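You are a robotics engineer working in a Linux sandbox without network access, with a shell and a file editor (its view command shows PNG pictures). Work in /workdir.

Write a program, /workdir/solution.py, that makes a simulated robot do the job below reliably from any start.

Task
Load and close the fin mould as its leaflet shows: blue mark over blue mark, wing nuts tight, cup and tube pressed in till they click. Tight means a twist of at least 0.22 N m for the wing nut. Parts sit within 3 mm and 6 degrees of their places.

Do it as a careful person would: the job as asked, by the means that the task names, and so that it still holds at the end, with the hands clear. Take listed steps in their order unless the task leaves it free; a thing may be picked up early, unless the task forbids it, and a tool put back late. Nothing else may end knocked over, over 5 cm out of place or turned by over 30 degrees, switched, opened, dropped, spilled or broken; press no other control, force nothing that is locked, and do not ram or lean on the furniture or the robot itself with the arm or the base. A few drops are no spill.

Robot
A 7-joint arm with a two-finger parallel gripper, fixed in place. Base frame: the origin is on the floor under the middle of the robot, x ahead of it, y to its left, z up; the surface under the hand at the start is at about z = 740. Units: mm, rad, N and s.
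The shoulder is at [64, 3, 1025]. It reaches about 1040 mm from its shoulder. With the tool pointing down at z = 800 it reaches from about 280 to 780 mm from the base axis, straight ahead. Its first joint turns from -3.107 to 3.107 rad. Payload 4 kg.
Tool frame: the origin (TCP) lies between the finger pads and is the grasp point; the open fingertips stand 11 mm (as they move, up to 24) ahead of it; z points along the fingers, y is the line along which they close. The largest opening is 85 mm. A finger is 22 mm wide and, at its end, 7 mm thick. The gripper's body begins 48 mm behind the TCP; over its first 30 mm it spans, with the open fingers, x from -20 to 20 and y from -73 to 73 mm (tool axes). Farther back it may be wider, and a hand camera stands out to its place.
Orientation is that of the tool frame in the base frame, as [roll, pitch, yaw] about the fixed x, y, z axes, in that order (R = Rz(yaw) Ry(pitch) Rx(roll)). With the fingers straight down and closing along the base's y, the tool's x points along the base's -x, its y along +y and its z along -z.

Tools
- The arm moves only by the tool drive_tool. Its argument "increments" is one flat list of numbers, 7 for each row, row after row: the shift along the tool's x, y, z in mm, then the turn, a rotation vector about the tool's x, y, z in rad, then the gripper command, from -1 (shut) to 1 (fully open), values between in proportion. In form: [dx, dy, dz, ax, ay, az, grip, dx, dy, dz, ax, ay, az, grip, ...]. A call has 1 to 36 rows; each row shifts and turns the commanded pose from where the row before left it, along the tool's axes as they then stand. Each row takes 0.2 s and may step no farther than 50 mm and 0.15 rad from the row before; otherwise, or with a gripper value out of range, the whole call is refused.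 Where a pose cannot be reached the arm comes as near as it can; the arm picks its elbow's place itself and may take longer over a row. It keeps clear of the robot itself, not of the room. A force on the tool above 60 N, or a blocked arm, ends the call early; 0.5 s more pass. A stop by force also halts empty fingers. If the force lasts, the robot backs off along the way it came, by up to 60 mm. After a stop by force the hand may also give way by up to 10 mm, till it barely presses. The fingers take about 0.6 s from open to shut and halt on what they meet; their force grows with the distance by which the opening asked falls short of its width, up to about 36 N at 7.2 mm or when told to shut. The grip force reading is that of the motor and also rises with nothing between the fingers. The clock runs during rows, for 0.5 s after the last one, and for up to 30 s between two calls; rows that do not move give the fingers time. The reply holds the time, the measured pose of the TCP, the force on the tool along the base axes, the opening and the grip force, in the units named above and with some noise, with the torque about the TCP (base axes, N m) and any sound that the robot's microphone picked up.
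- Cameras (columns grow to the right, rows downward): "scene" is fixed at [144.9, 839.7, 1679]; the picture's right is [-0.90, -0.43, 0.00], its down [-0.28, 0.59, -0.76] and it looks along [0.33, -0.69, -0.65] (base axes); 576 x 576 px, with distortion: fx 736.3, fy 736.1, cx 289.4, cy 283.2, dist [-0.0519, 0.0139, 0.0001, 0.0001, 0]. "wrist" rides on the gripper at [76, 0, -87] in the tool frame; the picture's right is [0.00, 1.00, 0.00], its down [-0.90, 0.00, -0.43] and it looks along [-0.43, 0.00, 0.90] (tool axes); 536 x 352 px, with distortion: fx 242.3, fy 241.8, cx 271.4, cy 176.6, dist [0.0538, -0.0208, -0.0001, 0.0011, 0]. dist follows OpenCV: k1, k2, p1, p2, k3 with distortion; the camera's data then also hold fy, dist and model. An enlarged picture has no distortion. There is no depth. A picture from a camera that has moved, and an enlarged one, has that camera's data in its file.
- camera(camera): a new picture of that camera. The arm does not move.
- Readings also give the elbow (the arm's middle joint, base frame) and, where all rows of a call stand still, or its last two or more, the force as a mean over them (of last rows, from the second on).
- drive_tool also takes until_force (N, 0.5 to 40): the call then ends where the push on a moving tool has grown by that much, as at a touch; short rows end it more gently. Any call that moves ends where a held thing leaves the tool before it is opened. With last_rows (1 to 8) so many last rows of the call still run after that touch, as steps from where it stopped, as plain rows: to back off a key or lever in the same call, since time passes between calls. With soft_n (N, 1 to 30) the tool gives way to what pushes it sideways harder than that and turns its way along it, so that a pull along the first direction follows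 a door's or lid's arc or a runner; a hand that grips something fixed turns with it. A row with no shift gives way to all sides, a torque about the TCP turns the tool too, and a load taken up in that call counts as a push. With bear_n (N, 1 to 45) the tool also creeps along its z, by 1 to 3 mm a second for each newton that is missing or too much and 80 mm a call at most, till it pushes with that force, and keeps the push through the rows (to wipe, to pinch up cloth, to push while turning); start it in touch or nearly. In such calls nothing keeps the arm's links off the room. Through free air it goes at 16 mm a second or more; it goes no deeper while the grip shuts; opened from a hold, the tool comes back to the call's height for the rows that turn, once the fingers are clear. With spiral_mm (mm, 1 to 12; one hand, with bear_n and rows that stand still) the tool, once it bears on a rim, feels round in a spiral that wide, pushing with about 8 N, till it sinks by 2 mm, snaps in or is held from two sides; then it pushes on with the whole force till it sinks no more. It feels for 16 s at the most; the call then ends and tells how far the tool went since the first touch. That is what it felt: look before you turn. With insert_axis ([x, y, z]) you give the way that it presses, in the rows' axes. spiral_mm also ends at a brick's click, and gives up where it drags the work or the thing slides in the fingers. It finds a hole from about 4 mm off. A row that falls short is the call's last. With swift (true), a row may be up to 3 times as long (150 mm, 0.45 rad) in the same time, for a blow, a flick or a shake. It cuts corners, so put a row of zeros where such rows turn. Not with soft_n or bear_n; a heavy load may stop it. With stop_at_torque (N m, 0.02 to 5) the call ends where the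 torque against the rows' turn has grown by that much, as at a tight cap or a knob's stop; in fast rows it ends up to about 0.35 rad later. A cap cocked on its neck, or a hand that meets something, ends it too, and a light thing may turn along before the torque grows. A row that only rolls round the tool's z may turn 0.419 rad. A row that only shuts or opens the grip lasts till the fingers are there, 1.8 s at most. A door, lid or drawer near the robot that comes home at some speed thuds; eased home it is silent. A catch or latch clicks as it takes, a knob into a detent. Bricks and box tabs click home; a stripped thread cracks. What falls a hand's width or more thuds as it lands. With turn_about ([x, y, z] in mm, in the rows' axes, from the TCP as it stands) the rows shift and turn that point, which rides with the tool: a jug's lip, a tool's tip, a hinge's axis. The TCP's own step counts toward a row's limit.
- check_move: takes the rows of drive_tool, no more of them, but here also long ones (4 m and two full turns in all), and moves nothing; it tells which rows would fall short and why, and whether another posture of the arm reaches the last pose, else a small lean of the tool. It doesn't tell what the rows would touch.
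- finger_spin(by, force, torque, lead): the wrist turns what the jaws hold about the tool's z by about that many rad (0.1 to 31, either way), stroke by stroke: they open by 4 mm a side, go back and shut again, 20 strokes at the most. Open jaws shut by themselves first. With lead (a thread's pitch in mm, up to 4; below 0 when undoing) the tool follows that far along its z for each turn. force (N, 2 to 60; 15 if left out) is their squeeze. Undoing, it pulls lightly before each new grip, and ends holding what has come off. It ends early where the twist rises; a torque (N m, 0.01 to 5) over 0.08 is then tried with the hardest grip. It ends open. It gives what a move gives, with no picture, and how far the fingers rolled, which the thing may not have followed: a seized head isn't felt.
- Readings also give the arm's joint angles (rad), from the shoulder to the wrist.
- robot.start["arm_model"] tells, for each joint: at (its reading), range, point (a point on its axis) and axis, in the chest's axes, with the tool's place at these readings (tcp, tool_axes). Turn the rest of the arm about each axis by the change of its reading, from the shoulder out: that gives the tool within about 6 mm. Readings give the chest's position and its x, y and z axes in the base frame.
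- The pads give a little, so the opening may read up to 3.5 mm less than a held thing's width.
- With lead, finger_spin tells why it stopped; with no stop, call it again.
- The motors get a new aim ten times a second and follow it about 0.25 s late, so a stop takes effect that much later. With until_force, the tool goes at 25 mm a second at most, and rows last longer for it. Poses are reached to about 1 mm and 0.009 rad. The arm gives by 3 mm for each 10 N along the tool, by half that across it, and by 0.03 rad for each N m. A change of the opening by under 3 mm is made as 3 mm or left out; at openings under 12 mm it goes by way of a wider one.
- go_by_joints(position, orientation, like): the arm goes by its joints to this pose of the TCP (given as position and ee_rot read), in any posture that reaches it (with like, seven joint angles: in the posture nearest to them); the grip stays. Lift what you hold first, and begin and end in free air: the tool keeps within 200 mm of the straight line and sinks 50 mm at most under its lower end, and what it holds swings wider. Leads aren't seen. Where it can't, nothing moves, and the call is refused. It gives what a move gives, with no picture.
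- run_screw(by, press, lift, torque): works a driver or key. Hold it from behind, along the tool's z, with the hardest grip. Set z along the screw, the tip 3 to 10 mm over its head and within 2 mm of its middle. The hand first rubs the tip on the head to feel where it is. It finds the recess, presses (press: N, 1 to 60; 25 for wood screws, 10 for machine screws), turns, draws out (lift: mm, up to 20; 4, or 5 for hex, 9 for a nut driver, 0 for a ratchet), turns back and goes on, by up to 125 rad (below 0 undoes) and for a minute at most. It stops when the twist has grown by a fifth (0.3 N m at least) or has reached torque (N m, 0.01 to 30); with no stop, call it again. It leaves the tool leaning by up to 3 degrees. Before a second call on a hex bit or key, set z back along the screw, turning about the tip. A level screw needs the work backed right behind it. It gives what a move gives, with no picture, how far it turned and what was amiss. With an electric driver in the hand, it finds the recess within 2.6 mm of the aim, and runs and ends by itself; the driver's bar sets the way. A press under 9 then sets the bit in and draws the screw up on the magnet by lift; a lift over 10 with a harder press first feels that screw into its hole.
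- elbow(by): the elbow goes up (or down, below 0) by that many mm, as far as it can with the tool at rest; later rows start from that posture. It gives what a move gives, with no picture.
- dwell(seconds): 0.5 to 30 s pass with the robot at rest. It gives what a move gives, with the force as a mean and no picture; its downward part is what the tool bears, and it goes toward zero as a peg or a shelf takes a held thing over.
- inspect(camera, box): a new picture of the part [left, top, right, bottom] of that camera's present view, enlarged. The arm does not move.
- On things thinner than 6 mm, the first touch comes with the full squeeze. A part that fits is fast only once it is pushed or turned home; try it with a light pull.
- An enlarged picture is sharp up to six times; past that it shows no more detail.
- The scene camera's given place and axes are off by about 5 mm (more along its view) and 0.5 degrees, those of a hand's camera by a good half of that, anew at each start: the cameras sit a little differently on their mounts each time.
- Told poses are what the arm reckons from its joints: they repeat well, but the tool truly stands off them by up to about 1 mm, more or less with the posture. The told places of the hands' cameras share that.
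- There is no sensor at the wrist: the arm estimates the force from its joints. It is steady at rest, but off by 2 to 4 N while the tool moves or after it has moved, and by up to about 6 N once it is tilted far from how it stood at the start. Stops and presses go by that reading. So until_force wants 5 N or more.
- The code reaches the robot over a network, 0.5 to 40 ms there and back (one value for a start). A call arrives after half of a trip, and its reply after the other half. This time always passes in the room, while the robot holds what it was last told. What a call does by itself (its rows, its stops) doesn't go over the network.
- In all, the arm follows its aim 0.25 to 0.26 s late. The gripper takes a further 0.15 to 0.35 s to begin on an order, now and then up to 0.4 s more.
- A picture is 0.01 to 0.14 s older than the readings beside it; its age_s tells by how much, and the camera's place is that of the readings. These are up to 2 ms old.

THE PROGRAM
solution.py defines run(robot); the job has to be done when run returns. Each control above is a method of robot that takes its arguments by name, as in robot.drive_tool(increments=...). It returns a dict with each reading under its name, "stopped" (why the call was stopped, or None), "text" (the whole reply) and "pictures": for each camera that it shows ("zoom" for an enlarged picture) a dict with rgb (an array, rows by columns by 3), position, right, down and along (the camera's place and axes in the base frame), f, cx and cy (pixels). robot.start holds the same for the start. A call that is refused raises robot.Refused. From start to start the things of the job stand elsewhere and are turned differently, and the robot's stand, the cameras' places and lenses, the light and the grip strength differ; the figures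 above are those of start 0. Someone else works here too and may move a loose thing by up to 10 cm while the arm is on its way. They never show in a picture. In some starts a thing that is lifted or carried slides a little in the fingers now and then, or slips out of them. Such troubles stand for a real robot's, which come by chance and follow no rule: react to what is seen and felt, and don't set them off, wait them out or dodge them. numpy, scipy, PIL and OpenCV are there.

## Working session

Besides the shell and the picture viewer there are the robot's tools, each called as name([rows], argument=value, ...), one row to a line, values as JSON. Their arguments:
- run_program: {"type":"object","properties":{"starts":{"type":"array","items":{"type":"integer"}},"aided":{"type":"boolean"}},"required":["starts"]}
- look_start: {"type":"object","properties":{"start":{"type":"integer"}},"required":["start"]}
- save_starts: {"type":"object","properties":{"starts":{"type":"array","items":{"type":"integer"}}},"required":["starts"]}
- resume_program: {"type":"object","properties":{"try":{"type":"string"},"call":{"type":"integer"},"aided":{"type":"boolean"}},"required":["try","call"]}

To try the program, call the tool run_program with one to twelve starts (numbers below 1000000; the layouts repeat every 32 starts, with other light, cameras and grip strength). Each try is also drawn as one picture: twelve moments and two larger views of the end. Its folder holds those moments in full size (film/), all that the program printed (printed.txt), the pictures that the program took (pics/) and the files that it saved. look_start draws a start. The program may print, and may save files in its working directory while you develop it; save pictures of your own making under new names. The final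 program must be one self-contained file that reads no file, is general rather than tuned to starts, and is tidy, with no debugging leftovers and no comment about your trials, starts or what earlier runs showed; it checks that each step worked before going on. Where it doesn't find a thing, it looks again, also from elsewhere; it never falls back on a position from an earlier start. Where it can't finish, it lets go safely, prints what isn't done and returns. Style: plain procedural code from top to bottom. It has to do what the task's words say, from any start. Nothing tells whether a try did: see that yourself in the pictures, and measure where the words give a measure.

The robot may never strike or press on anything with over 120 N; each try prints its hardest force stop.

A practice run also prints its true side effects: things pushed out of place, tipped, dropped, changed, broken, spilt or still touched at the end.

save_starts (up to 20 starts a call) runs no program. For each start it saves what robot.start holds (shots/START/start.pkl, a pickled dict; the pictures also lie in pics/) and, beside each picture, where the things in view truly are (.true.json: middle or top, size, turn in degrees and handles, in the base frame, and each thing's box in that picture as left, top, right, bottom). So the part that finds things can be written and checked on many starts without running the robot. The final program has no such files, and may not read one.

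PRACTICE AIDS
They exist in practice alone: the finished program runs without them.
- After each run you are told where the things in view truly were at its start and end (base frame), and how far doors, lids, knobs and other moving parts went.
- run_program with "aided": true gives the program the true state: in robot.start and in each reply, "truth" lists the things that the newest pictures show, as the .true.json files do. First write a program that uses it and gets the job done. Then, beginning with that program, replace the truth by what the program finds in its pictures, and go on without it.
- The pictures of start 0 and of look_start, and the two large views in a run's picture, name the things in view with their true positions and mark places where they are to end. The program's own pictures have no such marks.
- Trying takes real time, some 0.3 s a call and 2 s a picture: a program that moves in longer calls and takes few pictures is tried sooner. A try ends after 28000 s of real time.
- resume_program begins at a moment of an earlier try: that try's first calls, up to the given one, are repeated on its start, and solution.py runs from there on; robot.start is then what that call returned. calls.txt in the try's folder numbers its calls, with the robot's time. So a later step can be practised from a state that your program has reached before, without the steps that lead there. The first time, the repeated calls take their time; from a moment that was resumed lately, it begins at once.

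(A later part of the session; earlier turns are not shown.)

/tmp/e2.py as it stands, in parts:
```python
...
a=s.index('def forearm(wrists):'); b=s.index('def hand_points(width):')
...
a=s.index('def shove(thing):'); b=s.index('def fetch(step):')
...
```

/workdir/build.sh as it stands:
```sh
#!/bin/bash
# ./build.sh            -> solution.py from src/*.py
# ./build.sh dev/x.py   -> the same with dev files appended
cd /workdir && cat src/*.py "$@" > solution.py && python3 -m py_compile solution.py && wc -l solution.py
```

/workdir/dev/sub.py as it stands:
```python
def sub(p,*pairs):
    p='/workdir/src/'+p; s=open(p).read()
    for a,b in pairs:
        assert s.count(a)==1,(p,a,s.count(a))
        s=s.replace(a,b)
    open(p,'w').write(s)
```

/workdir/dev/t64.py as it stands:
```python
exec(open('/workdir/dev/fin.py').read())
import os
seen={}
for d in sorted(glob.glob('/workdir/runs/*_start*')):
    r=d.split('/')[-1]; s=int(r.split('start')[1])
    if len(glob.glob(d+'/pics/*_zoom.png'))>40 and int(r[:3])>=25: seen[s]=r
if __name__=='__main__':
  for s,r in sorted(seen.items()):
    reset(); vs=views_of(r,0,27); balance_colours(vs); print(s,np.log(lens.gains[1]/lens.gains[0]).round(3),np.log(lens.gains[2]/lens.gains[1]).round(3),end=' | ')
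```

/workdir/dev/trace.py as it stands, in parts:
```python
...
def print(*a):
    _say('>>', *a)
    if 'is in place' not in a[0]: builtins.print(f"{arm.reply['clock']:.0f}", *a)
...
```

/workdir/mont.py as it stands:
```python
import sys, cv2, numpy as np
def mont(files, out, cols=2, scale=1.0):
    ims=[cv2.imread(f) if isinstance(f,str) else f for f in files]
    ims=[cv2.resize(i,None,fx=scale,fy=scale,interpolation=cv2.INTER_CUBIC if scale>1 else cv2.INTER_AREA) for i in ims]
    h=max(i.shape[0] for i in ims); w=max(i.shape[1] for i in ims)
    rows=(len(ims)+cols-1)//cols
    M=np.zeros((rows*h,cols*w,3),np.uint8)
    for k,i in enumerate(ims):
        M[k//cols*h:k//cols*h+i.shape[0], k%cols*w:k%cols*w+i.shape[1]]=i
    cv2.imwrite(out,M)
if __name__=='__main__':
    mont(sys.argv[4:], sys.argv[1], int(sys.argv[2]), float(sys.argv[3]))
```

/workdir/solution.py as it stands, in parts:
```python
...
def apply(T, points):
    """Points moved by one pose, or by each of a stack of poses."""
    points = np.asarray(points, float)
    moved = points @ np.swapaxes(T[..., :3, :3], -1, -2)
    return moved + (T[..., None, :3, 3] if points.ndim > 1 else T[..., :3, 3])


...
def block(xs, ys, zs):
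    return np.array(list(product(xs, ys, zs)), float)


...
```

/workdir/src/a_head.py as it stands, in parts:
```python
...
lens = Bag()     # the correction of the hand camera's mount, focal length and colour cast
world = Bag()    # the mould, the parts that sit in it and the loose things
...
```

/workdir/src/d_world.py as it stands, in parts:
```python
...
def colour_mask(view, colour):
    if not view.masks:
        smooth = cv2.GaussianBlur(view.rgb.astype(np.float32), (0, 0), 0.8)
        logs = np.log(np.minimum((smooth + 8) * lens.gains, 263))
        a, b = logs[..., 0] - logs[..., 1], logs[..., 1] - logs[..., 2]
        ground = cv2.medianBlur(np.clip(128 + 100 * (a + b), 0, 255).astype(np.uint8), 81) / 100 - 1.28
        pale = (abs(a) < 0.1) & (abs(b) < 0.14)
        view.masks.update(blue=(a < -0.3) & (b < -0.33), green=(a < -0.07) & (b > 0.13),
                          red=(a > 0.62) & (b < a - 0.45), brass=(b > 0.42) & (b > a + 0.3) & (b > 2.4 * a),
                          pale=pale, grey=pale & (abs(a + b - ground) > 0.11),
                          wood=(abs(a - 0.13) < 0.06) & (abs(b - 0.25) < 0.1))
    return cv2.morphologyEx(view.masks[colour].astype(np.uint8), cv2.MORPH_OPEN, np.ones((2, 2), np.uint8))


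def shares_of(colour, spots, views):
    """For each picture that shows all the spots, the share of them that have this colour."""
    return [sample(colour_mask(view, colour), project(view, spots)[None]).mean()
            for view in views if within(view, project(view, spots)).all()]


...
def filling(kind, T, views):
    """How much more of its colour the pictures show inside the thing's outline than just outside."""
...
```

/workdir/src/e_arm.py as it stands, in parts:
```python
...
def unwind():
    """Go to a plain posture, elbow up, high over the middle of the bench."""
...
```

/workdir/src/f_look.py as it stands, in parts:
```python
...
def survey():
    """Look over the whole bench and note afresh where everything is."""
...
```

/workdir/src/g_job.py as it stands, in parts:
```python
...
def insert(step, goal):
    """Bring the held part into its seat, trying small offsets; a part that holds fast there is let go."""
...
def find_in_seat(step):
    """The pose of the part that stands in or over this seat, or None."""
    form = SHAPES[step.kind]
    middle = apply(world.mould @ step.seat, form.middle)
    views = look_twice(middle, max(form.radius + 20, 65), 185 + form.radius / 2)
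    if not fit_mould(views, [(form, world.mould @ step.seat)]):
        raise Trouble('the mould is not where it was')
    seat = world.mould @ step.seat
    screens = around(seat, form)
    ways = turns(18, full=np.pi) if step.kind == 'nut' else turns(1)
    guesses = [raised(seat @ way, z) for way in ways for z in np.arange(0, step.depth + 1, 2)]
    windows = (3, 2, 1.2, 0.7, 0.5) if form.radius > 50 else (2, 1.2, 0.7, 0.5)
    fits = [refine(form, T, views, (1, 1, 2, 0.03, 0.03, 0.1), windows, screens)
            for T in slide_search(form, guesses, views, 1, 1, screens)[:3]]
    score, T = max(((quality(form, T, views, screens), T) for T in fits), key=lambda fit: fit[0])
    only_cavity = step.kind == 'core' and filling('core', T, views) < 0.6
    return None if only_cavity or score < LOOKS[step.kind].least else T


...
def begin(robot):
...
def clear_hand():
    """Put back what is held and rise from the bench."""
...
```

View /workdir/v/a.png

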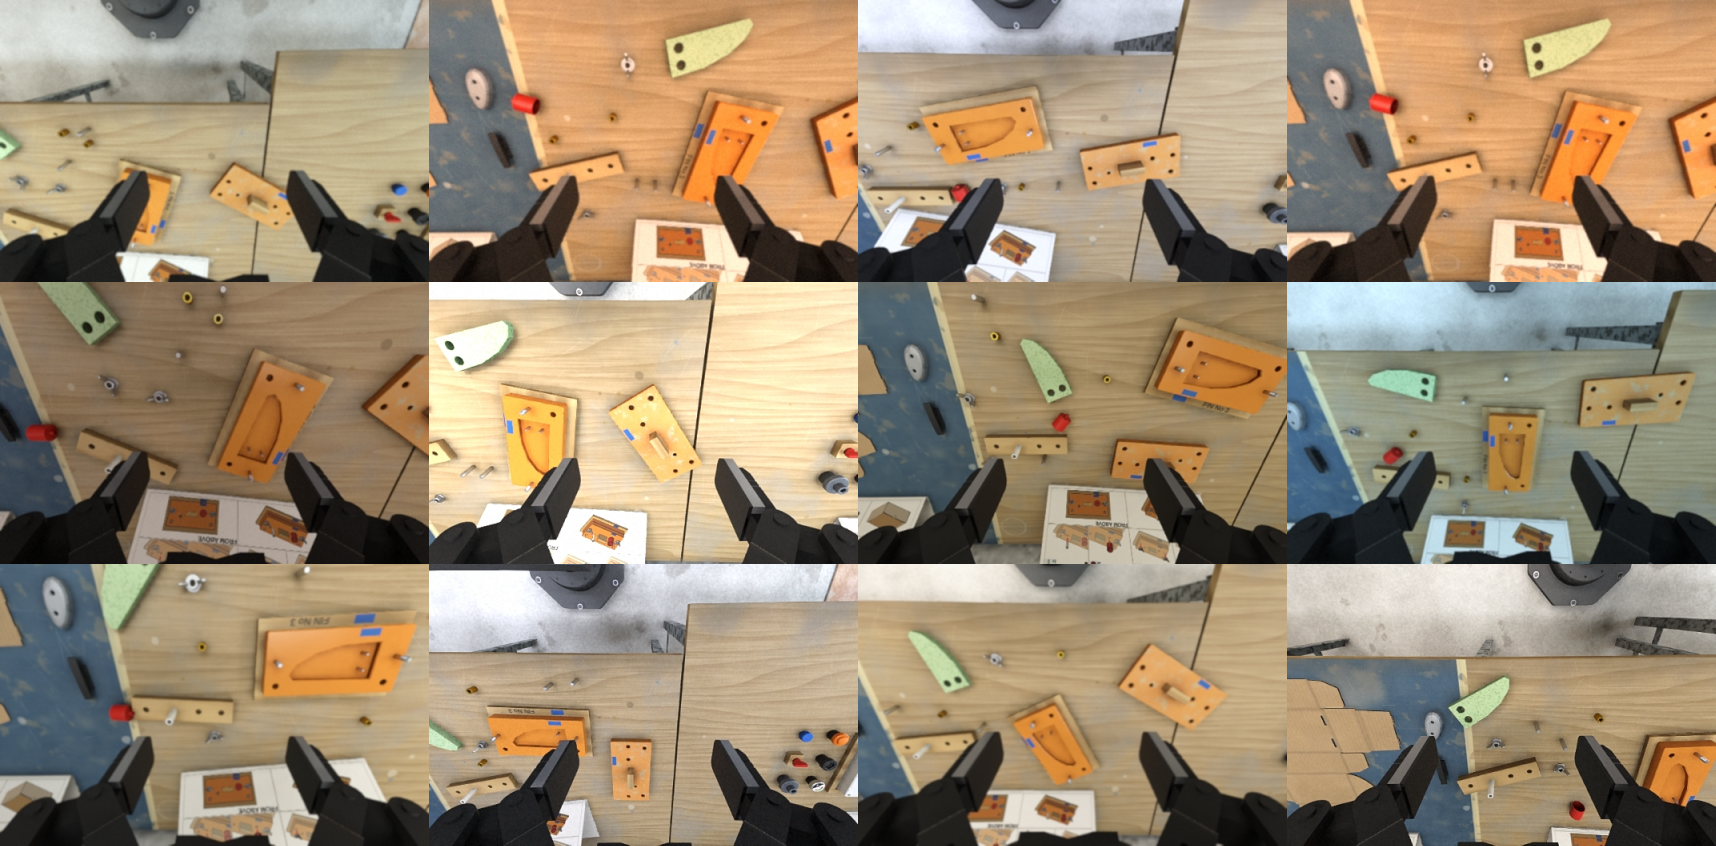

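```bash
cd /workdir && python3 - <<'E'
import glob,cv2,sys
sys.path.insert(0,'/workdir'); from mont import mont
ims=[]
for s in range(100,180):
    im=cv2.resize(cv2.imread(f'shots/{s}/pics/000_wrist.png'),None,fx=0.33,fy=0.33,interpolation=cv2.INTER_AREA); cv2.putText(im,str(s),(70,110),0,0.5,(255,0,255),2); ims.append(im)
mont(ims,'v/a.png',10,1)
E
./build.sh dev/trace.py dev/collect.py
```

```text
1843 solution.py
```

View /workdir/v/a.png

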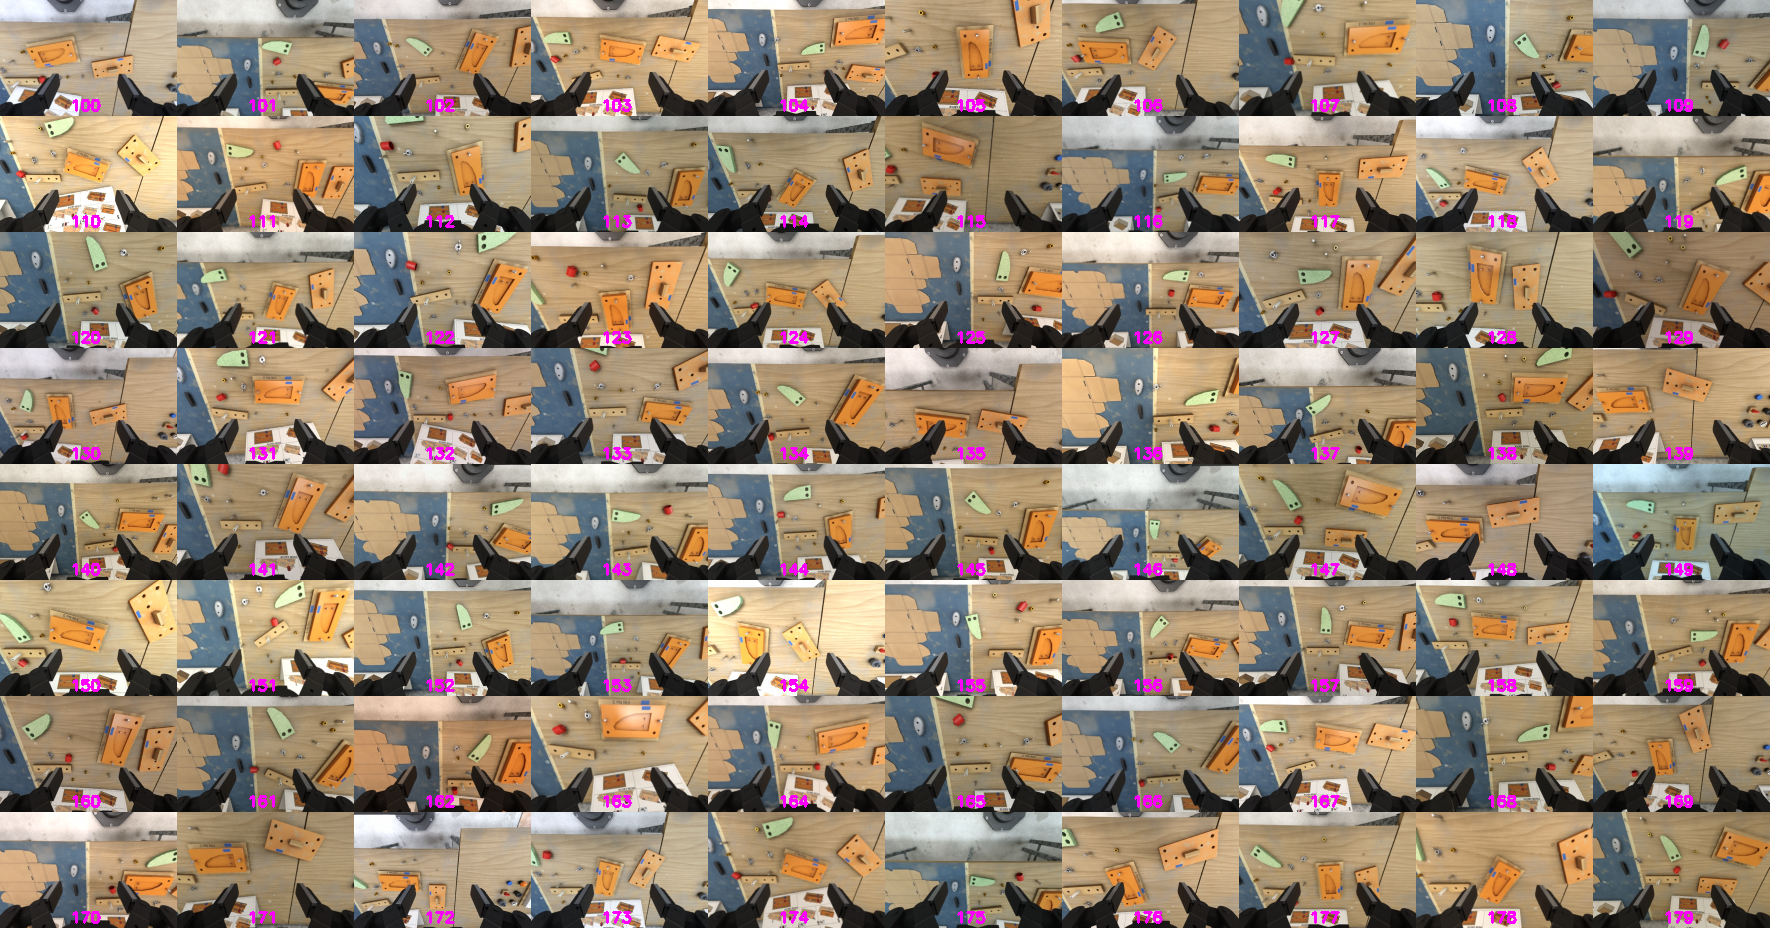

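```bash
cd /workdir && cat > dev/modeS.py <<'E'


def run(robot):
    begin(robot); clear_hand(); unwind()
    try: survey()
    except Trouble as t: print(t)
    print(lens.gains.round(2), [t.kind for t in world.loose], len(world.leaflet))
E
./build.sh dev/modeS.py
```

```text
1737 solution.py
```

run_program(starts=[154,110,136,149,162,129])

```text
start 154: the program ran to its end; ended at 39 s after 54 calls; force stops 0; side effects: none; picture: runs/045_start154/film.png
truly, at the start (base frame, mm): fin mould middle [598.0, 70.0, 770.0], turned -12.0 degrees; steel dowel middle [667.0, -106.0, 758.0], turned 110.0 degrees; steel dowel middle [670.0, -65.0, 758.0], turned -166.0 degrees; brass bush middle [514.0, -150.0, 749.0], turned 63.0 degrees; brass bush middle [562.0, -271.0, 749.0], turned 63.0 degrees; green fin core middle [397.0, 15.0, 749.0], turned 104.0 degrees; mould top middle [585.0, 332.0, 764.0], turned 32.0 degrees; wing nut middle [768.0, -232.0, 751.0], turned -85.0 degrees; wing nut middle [422.0, -118.0, 751.0], turned 3.0 degrees; red pouring cup middle [487.0, -304.0, 755.0], turned 163.0 degrees; white vent tube middle [642.0, -251.0, 775.0], turned -76.0 degrees
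truly, at the end (base frame, mm): fin mould middle [598.0, 70.0, 770.0], turned -12.0 degrees; steel dowel middle [667.0, -106.0, 758.0], turned 110.0 degrees; steel dowel middle [670.0, -65.0, 758.0], turned -166.0 degrees; brass bush middle [514.0, -150.0, 749.0], turned 63.0 degrees; brass bush middle [562.0, -271.0, 749.0], turned 63.0 degrees; green fin core middle [397.0, 15.0, 749.0], turned 104.0 degrees; mould top middle [585.0, 332.0, 764.0], turned 32.0 degrees; wing nut middle [768.0, -232.0, 751.0], turned -85.0 degrees; wing nut middle [422.0, -118.0, 751.0], turned 3.0 degrees; red pouring cup middle [487.0, -304.0, 755.0], turned 163.0 degrees; white vent tube middle [642.0, -251.0, 775.0], turned -76.0 degrees; fin mould leaflet middle [901.0, 89.0, 873.0], turned -95.0 degrees; drilled block middle [637.0, -234.0, 749.0], turned -76.0 degrees
truly, parts that move: brown mailer left inner wall turns from 90 (shut) to 0 (open) degrees: 0 at the start, 0 to 0 on the way, 0 at the end; brown mailer left wall top turns from 90 (shut) to 0 (open) degrees: 0 at the start, 0 to 0 on the way, 0 at the end; brown mailer left outer wall turns from 90 (shut) to 0 (open) degrees: -0 at the start, -0 to -0 on the way, -0 at the end
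[1.01 1.01 1.  ] ['top', 'core', 'cup', 'tube', 'block', 'nut', 'nut', 'bush', 'bush', 'dowel', 'dowel'] 1

start 110: the program ran to its end; ended at 43 s after 54 calls; force stops 0; side effects: none; picture: runs/045_start110/film.png
truly, at the start (base frame, mm): fin mould middle [534.0, 74.0, 770.0], turned -108.0 degrees; steel dowel middle [403.0, -298.0, 758.0], turned 23.0 degrees; steel dowel middle [559.0, -114.0, 758.0], turned 121.0 degrees; brass bush middle [345.0, -136.0, 749.0], turned 95.0 degrees; brass bush middle [459.0, -305.0, 749.0], turned -129.0 degrees; green fin core middle [339.0, -39.0, 749.0], turned 102.0 degrees; mould top middle [477.0, 358.0, 764.0], turned 52.0 degrees; wing nut middle [496.0, -209.0, 751.0], turned 1.0 degrees; wing nut middle [459.0, -101.0, 751.0], turned -153.0 degrees; red pouring cup middle [579.0, -294.0, 759.0], turned -32.0 degrees; white vent tube middle [605.0, -198.0, 775.0], turned -90.0 degrees; fin mould leaflet middle [804.0, 54.0, 873.0], turned -77.0 degrees
truly, at the end (base frame, mm): fin mould middle [534.0, 74.0, 770.0], turned -108.0 degrees; steel dowel middle [403.0, -298.0, 758.0], turned 23.0 degrees; steel dowel middle [559.0, -114.0, 758.0], turned 121.0 degrees; brass bush middle [345.0, -136.0, 749.0], turned 95.0 degrees; brass bush middle [459.0, -305.0, 749.0], turned -129.0 degrees; green fin core middle [339.0, -39.0, 749.0], turned 102.0 degrees; mould top middle [477.0, 358.0, 764.0], turned 52.0 degrees; wing nut middle [496.0, -209.0, 751.0], turned 1.0 degrees; wing nut middle [459.0, -101.0, 751.0], turned -153.0 degrees; red pouring cup middle [579.0, -294.0, 759.0], turned -32.0 degrees; white vent tube middle [605.0, -198.0, 775.0], turned -90.0 degrees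; drilled block middle [605.0, -180.0, 749.0], turned -90.0 degrees; fin mould leaflet middle [804.0, 54.0, 873.0], turned -77.0 degrees; black cleat middle [535.0, -380.0, 748.0], turned 5.0 degrees; zinc anode middle [415.0, -380.0, 748.0], turned -10.0 degrees
truly, parts that move: brown mailer left inner wall turns from 90 (shut) to 0 (open) degrees: 0 at the start, 0 to 0 on the way, 0 at the end; brown mailer left wall top turns from 90 (shut) to 0 (open) degrees: 0 at the start, 0 to 0 on the way, 0 at the end; brown mailer left back ear turns from 90 (shut) to 0 (open) degrees: 0 at the start, 0 to 0 on the way, 0 at the end; brown mailer left lid wing turns from 90 (shut) to 0 (open) degrees: 0 at the start, 0 to 0 on the way, 0 at the end
[1.   1.01 1.04] ['top', 'core', 'cup', 'tube', 'block', 'nut', 'nut', 'bush', 'bush', 'dowel', 'dowel'] 1

start 136: the program ran to its end; ended at 51 s after 54 calls; force stops 0; side effects: none; picture: runs/045_start136/film.png
truly, at the start (base frame, mm): fin mould middle [427.0, 157.0, 770.0], turned -86.0 degrees; steel dowel middle [635.0, 97.0, 758.0], turned -102.0 degrees; steel dowel middle [700.0, -59.0, 758.0], turned -169.0 degrees; brass bush middle [699.0, -252.0, 749.0], turned 77.0 degrees; brass bush middle [646.0, 147.0, 749.0], turned 24.0 degrees; green fin core middle [513.0, -59.0, 749.0], turned -82.0 degrees; mould top middle [683.0, 291.0, 764.0], turned -97.0 degrees; wing nut middle [464.0, -255.0, 751.0], turned 121.0 degrees; wing nut middle [598.0, 110.0, 751.0], turned -93.0 degrees; red pouring cup middle [679.0, 48.0, 755.0], turned 177.0 degrees; white vent tube middle [629.0, -184.0, 775.0], turned -85.0 degrees; zinc anode middle [465.0, -330.0, 748.0], turned -10.0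 degrees; black cleat middle [585.0, -330.0, 748.0], turned 5.0 degrees; brown mailer left inner wall middle [480.0, -446.0, 741.0], turned to 0.0 degrees (shut 90.0, open 0.0); drilled block middle [627.0, -167.0, 749.0], turned -85.0 degrees; brown mailer left wall top middle [480.0, -480.0, 741.0], turned to 0.0 degrees (shut 90.0, open 0.0)
truly, at the end (base frame, mm): fin mould middle [427.0, 157.0, 770.0], turned -86.0 degrees; steel dowel middle [635.0, 97.0, 758.0], turned -102.0 degrees; steel dowel middle [700.0, -59.0, 758.0], turned -169.0 degrees; brass bush middle [699.0, -252.0, 749.0], turned 77.0 degrees; brass bush middle [646.0, 147.0, 749.0], turned 24.0 degrees; green fin core middle [513.0, -59.0, 749.0], turned -82.0 degrees; mould top middle [683.0, 291.0, 764.0], turned -97.0 degrees; wing nut middle [464.0, -255.0, 751.0], turned 121.0 degrees; wing nut middle [598.0, 110.0, 751.0], turned -93.0 degrees; red pouring cup middle [679.0, 48.0, 755.0], turned 177.0 degrees; white vent tube middle [629.0, -184.0, 775.0], turned -85.0 degrees; drilled block middle [627.0, -167.0, 749.0], turned -85.0 degrees; zinc anode middle [465.0, -330.0, 748.0], turned -10.0 degrees; fin mould leaflet middle [877.0, 1.0, 873.0], turned -86.0 degrees
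truly, parts that move: brown mailer left inner wall turns from 90 (shut) to 0 (open) degrees: 0 at the start, 0 to 0 on the way, 0 at the end; brown mailer left wall top turns from 90 (shut) to 0 (open) degrees: 0 at the start, 0 to 0 on the way, 0 at the end; brown mailer left back ear turns from 90 (shut) to 0 (open) degrees: 0 at the start, 0 to 0 on the way, 0 at the end; brown mailer left outer wall turns from 90 (shut) to 0 (open) degrees: -0 at the start, -0 to -0 on the way, -0 at the end
[1.   1.04 1.12] ['top', 'core', 'cup', 'tube', 'block', 'nut', 'nut', 'bush', 'bush', 'dowel', 'dowel'] 1

start 149: the program ran to its end; ended at 39 s after 54 calls; force stops 0; side effects: none; picture: runs/045_start149/film.png
truly, at the start (base frame, mm): fin mould middle [666.0, 66.0, 770.0], turned -3.0 degrees; steel dowel middle [472.0, 55.0, 758.0], turned 165.0 degrees; steel dowel middle [523.0, -37.0, 758.0], turned -136.0 degrees; brass bush middle [757.0, -55.0, 749.0], turned -60.0 degrees; brass bush middle [612.0, -172.0, 749.0], turned -46.0 degrees; green fin core middle [481.0, -165.0, 749.0], turned -106.0 degrees; mould top middle [531.0, 334.0, 764.0], turned 94.0 degrees; wing nut middle [606.0, -314.0, 751.0], turned 72.0 degrees; wing nut middle [858.0, -70.0, 751.0], turned -8.0 degrees; red pouring cup middle [668.0, -228.0, 755.0], turned 39.0 degrees; white vent tube middle [744.0, -217.0, 775.0], turned -99.0 degrees
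truly, at the end (base frame, mm): fin mould middle [666.0, 66.0, 770.0], turned -3.0 degrees; steel dowel middle [472.0, 55.0, 758.0], turned 165.0 degrees; steel dowel middle [523.0, -37.0, 758.0], turned -136.0 degrees; brass bush middle [757.0, -55.0, 749.0], turned -60.0 degrees; brass bush middle [612.0, -172.0, 749.0], turned -46.0 degrees; green fin core middle [481.0, -165.0, 749.0], turned -106.0 degrees; mould top middle [531.0, 334.0, 764.0], turned 94.0 degrees; wing nut middle [606.0, -314.0, 751.0], turned 72.0 degrees; wing nut middle [858.0, -70.0, 751.0], turned -8.0 degrees; red pouring cup middle [668.0, -228.0, 755.0], turned 39.0 degrees; white vent tube middle [744.0, -217.0, 775.0], turned -99.0 degrees; fin mould leaflet middle [1010.0, 29.0, 873.0], turned -94.0 degrees; drilled block middle [747.0, -199.0, 749.0], turned -99.0 degrees
truly, parts that move: brown mailer left inner wall turns from 90 (shut) to 0 (open) degrees: 0 at the start, 0 to 0 on the way, 0 at the end; brown mailer left wall top turns from 90 (shut) to 0 (open) degrees: 0 at the start, 0 to 0 on the way, 0 at the end; brown mailer left outer wall turns from 90 (shut) to 0 (open) degrees: -0 at the start, -0 to -0 on the way, -0 at the end
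[1.27 1.09 1.  ] ['top', 'core', 'cup', 'tube', 'block', 'nut', 'nut', 'bush', 'bush', 'dowel', 'dowel'] 1

start 162: the program ran to its end; ended at 48 s after 54 calls; force stops 0; side effects: none; picture: runs/045_start162/film.png
truly, at the start (base frame, mm): fin mould middle [571.0, 60.0, 770.0], turned -180.0 degrees; steel dowel middle [761.0, -273.0, 758.0], turned 166.0 degrees; steel dowel middle [728.0, -41.0, 758.0], turned 112.0 degrees; brass bush middle [543.0, -222.0, 749.0], turned -87.0 degrees; brass bush middle [744.0, 25.0, 749.0], turned -168.0 degrees; green fin core middle [494.0, -119.0, 749.0], turned 148.0 degrees; mould top middle [586.0, 351.0, 764.0], turned -75.0 degrees; wing nut middle [639.0, -157.0, 751.0], turned -109.0 degrees; wing nut middle [493.0, -233.0, 751.0], turned -49.0 degrees; red pouring cup middle [758.0, -228.0, 755.0], turned 100.0 degrees; white vent tube middle [704.0, -192.0, 775.0], turned -91.0 degrees; zinc anode middle [515.0, -380.0, 748.0], turned -10.0 degrees; black cleat middle [635.0, -380.0, 748.0], turned 5.0 degrees; brown mailer left inner wall middle [530.0, -496.0, 741.0], turned to 0.0 degrees (shut 90.0, open 0.0); brown mailer left wall top middle [530.0, -530.0, 741.0], turned to 0.0 degrees (shut 90.0, open 0.0); brown mailer left front ear middle [446.0, -576.0, 741.0], turned to -0.0 degrees (shut 90.0, open 0.0)
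truly, at the end (base frame, mm): fin mould middle [571.0, 60.0, 770.0], turned -180.0 degrees; steel dowel middle [761.0, -273.0, 758.0], turned 166.0 degrees; steel dowel middle [728.0, -41.0, 758.0], turned 112.0 degrees; brass bush middle [744.0, 25.0, 749.0], turned -168.0 degrees; green fin core middle [494.0, -119.0, 749.0], turned 148.0 degrees; mould top middle [586.0, 351.0, 764.0], turned -75.0 degrees; wing nut middle [639.0, -157.0, 751.0], turned -109.0 degrees; red pouring cup middle [758.0, -228.0, 755.0], turned 100.0 degrees; white vent tube middle [704.0, -192.0, 775.0], turned -91.0 degrees; drilled block middle [704.0, -174.0, 749.0], turned -91.0 degrees; fin mould leaflet middle [936.0, -52.0, 873.0], turned -98.0 degrees
truly, parts that move: brown mailer left inner wall turns from 90 (shut) to 0 (open) degrees: 0 at the start, 0 to 0 on the way, 0 at the end; brown mailer left wall top turns from 90 (shut) to 0 (open) degrees: 0 at the start, 0 to 0 on the way, 0 at the end; brown mailer left front ear turns from 90 (shut) to 0 (open) degrees: -0 at the start, -0 to -0 on the way, -0 at the end; brown mailer left outer wall turns from 90 (shut) to 0 (open) degrees: -0 at the start, -0 to -0 on the way, -0 at the end
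[1.   1.13 1.24] ['top', 'core', 'cup', 'tube', 'block', 'nut', 'nut', 'bush', 'bush', 'dowel', 'dowel'] 1

start 129: the program ran to its end; ended at 38 s after 54 calls; force stops 0; side effects: none; picture: runs/045_start129/film.png
truly, at the start (base frame, mm): fin mould middle [640.0, 109.0, 770.0], turned 161.0 degrees; steel dowel middle [509.0, -38.0, 758.0], turned -146.0 degrees; steel dowel middle [428.0, 28.0, 758.0], turned -132.0 degrees; brass bush middle [434.0, -22.0, 749.0], turned -84.0 degrees; brass bush middle [460.0, 22.0, 749.0], turned 2.0 degrees; green fin core middle [427.0, -190.0, 749.0], turned -147.0 degrees; mould top middle [617.0, 407.0, 764.0], turned -123.0 degrees; wing nut middle [562.0, -167.0, 751.0], turned -154.0 degrees; wing nut middle [586.0, -85.0, 751.0], turned -90.0 degrees; red pouring cup middle [654.0, -306.0, 755.0], turned 0.0 degrees; white vent tube middle [708.0, -178.0, 775.0], turned -117.0 degrees; drilled block middle [716.0, -162.0, 749.0], turned -117.0 degrees; fin mould leaflet middle [926.0, 58.0, 873.0], turned -97.0 degrees
truly, at the end (base frame, mm): fin mould middle [640.0, 109.0, 770.0], turned 161.0 degrees; steel dowel middle [509.0, -38.0, 758.0], turned -146.0 degrees; steel dowel middle [428.0, 28.0, 758.0], turned -132.0 degrees; brass bush middle [434.0, -22.0, 749.0], turned -84.0 degrees; brass bush middle [460.0, 22.0, 749.0], turned 2.0 degrees; green fin core middle [427.0, -190.0, 749.0], turned -147.0 degrees; mould top middle [617.0, 407.0, 764.0], turned -123.0 degrees; wing nut middle [562.0, -167.0, 751.0], turned -154.0 degrees; wing nut middle [586.0, -85.0, 751.0], turned -90.0 degrees; white vent tube middle [708.0, -178.0, 775.0], turned -117.0 degrees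; drilled block middle [716.0, -162.0, 749.0], turned -117.0 degrees; fin mould leaflet middle [926.0, 58.0, 873.0], turned -97.0 degrees
truly, parts that move: brown mailer left inner wall turns from 90 (shut) to 0 (open) degrees: 0 at the start, 0 to 0 on the way, 0 at the end; brown mailer left wall top turns from 90 (shut) to 0 (open) degrees: 0 at the start, 0 to 0 on the way, 0 at the end; brown mailer left outer wall turns from 90 (shut) to 0 (open) degrees: -0 at the start, -0 to -0 on the way, -0 at the end
[1.   1.06 1.08] ['top', 'core', 'cup', 'tube', 'block', 'nut', 'nut', 'bush', 'bush', 'dowel', 'dowel'] 1
```

```bash
cd /workdir && python3 mont.py v/a.png 6 0.5 $(ls runs/045_start154/pics/*_zoom.png | sed -n '4,21p;28,33p'); export OMP_NUM_THREADS=1; sed -i 's/>40 and/>30 and/' dev/t64.py; (python3 dev/t67.py 0 2 154 110 136 149 162 129 > /tmp/r0.txt 2>&1 & python3 dev/t67.py 1 2 154 110 136 149 162 129 > /tmp/r1.txt 2>&1; wait); cat /tmp/r0.txt /tmp/r1.txt
```

```text
162 q0.81 [-0.9  1.4 -2.5]   1
149 q0.81 [0.8 1.5 0.2]   x928 ends[9 6] front[-2 -5]
129 q0.80 [ 1.1  2.  -0.5]   1
154 q0.81 [-0.4 -2.4  0.3]   x823 ends[14 11] front[-3 -4]
136 q0.84 [ 0.7 -2.4  4. ]   x795 ends[17  8] front[-7 -5]
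110 q0.82 [ 2.7 -3.4  1.9]   x757 ends[13  7] front[ 0 -1]
```

View /workdir/v/a.png

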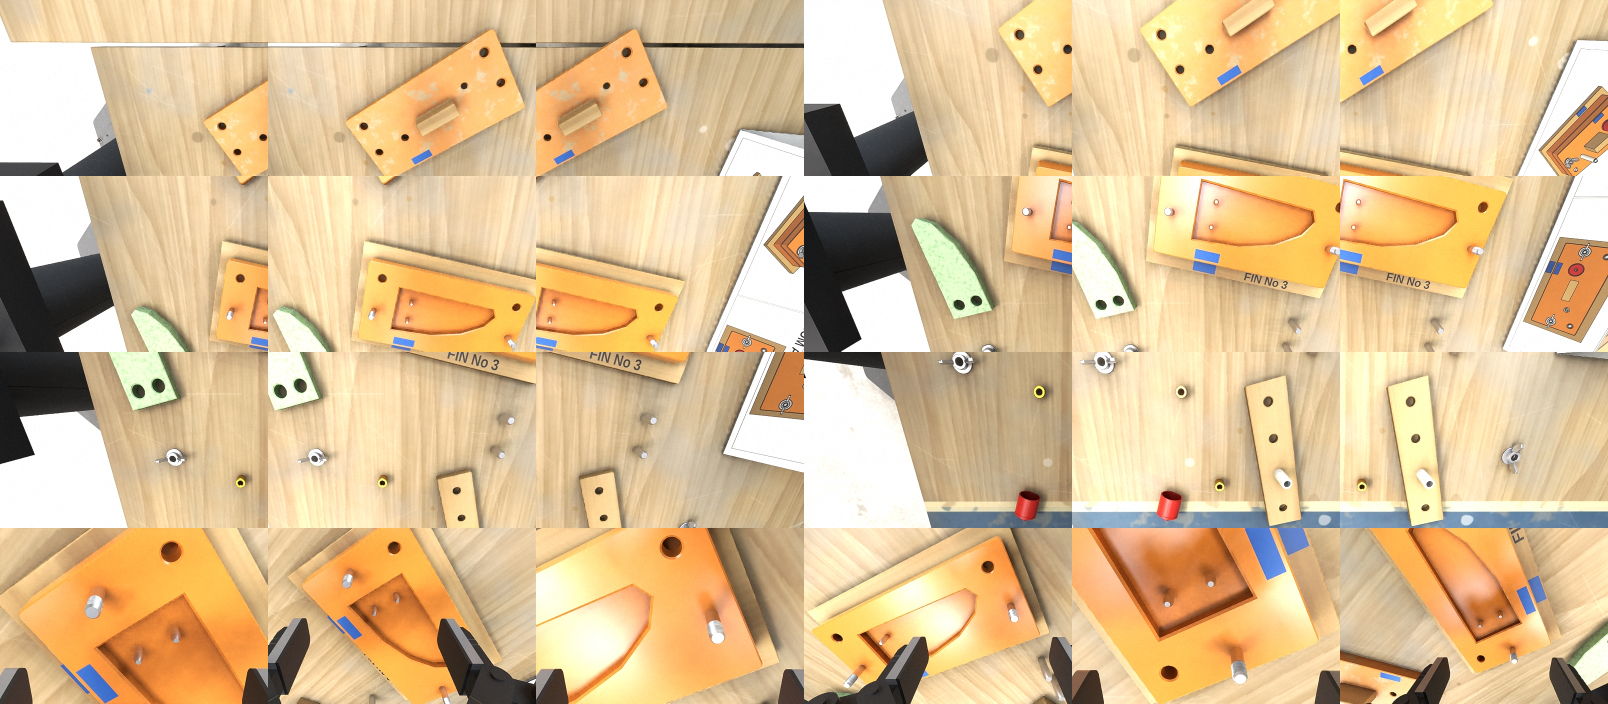

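```bash
cd /workdir && python3 - <<'E'
exec(open('/workdir/dev/sub.py').read())
s=open('src/d_world.py').read(); i=s.index("        view.masks.update("); j=s.index("    return cv2.morphologyEx")
s=s[:i]+"""        glaring = logs[..., 1] > np.log(255)
        view.masks.update(
            blue=(a < -0.3) & (b < -0.33), green=np.where(glaring, (a < -0.015) & (b > 0.04), (a < -0.07) & (b > 0.13)),
            red=(a > 0.62) & (b < a - 0.45), brass=(b > 0.42) & (b > a + 0.3) & (b > 2.4 * a),
            pale=pale, grey=pale & (abs(a + b - ground) > 0.11), wood=(abs(a - 0.13) < 0.06) & (abs(b - 0.25) < 0.1),
            cool=(a < 0.02) & (b < 0.45))
"""+s[j:]
open('src/d_world.py','w').write(s)
sub('g_job.py',("""    only_cavity = step.kind == 'core' and filling('core', T, views) < 0.6
""","""    face = apply(T, block(np.arange(15, 75, 5), np.arange(-8, 20, 4), [17]))
    only_cavity = step.kind == 'core' and np.mean(shares_of('cool', face, views) or [0]) < 0.6
"""))
E
./build.sh; awk 'length>120' solution.py; ./build.sh dev/trace.py dev/collect.py
```

```text
1733 solution.py
1846 solution.py
```

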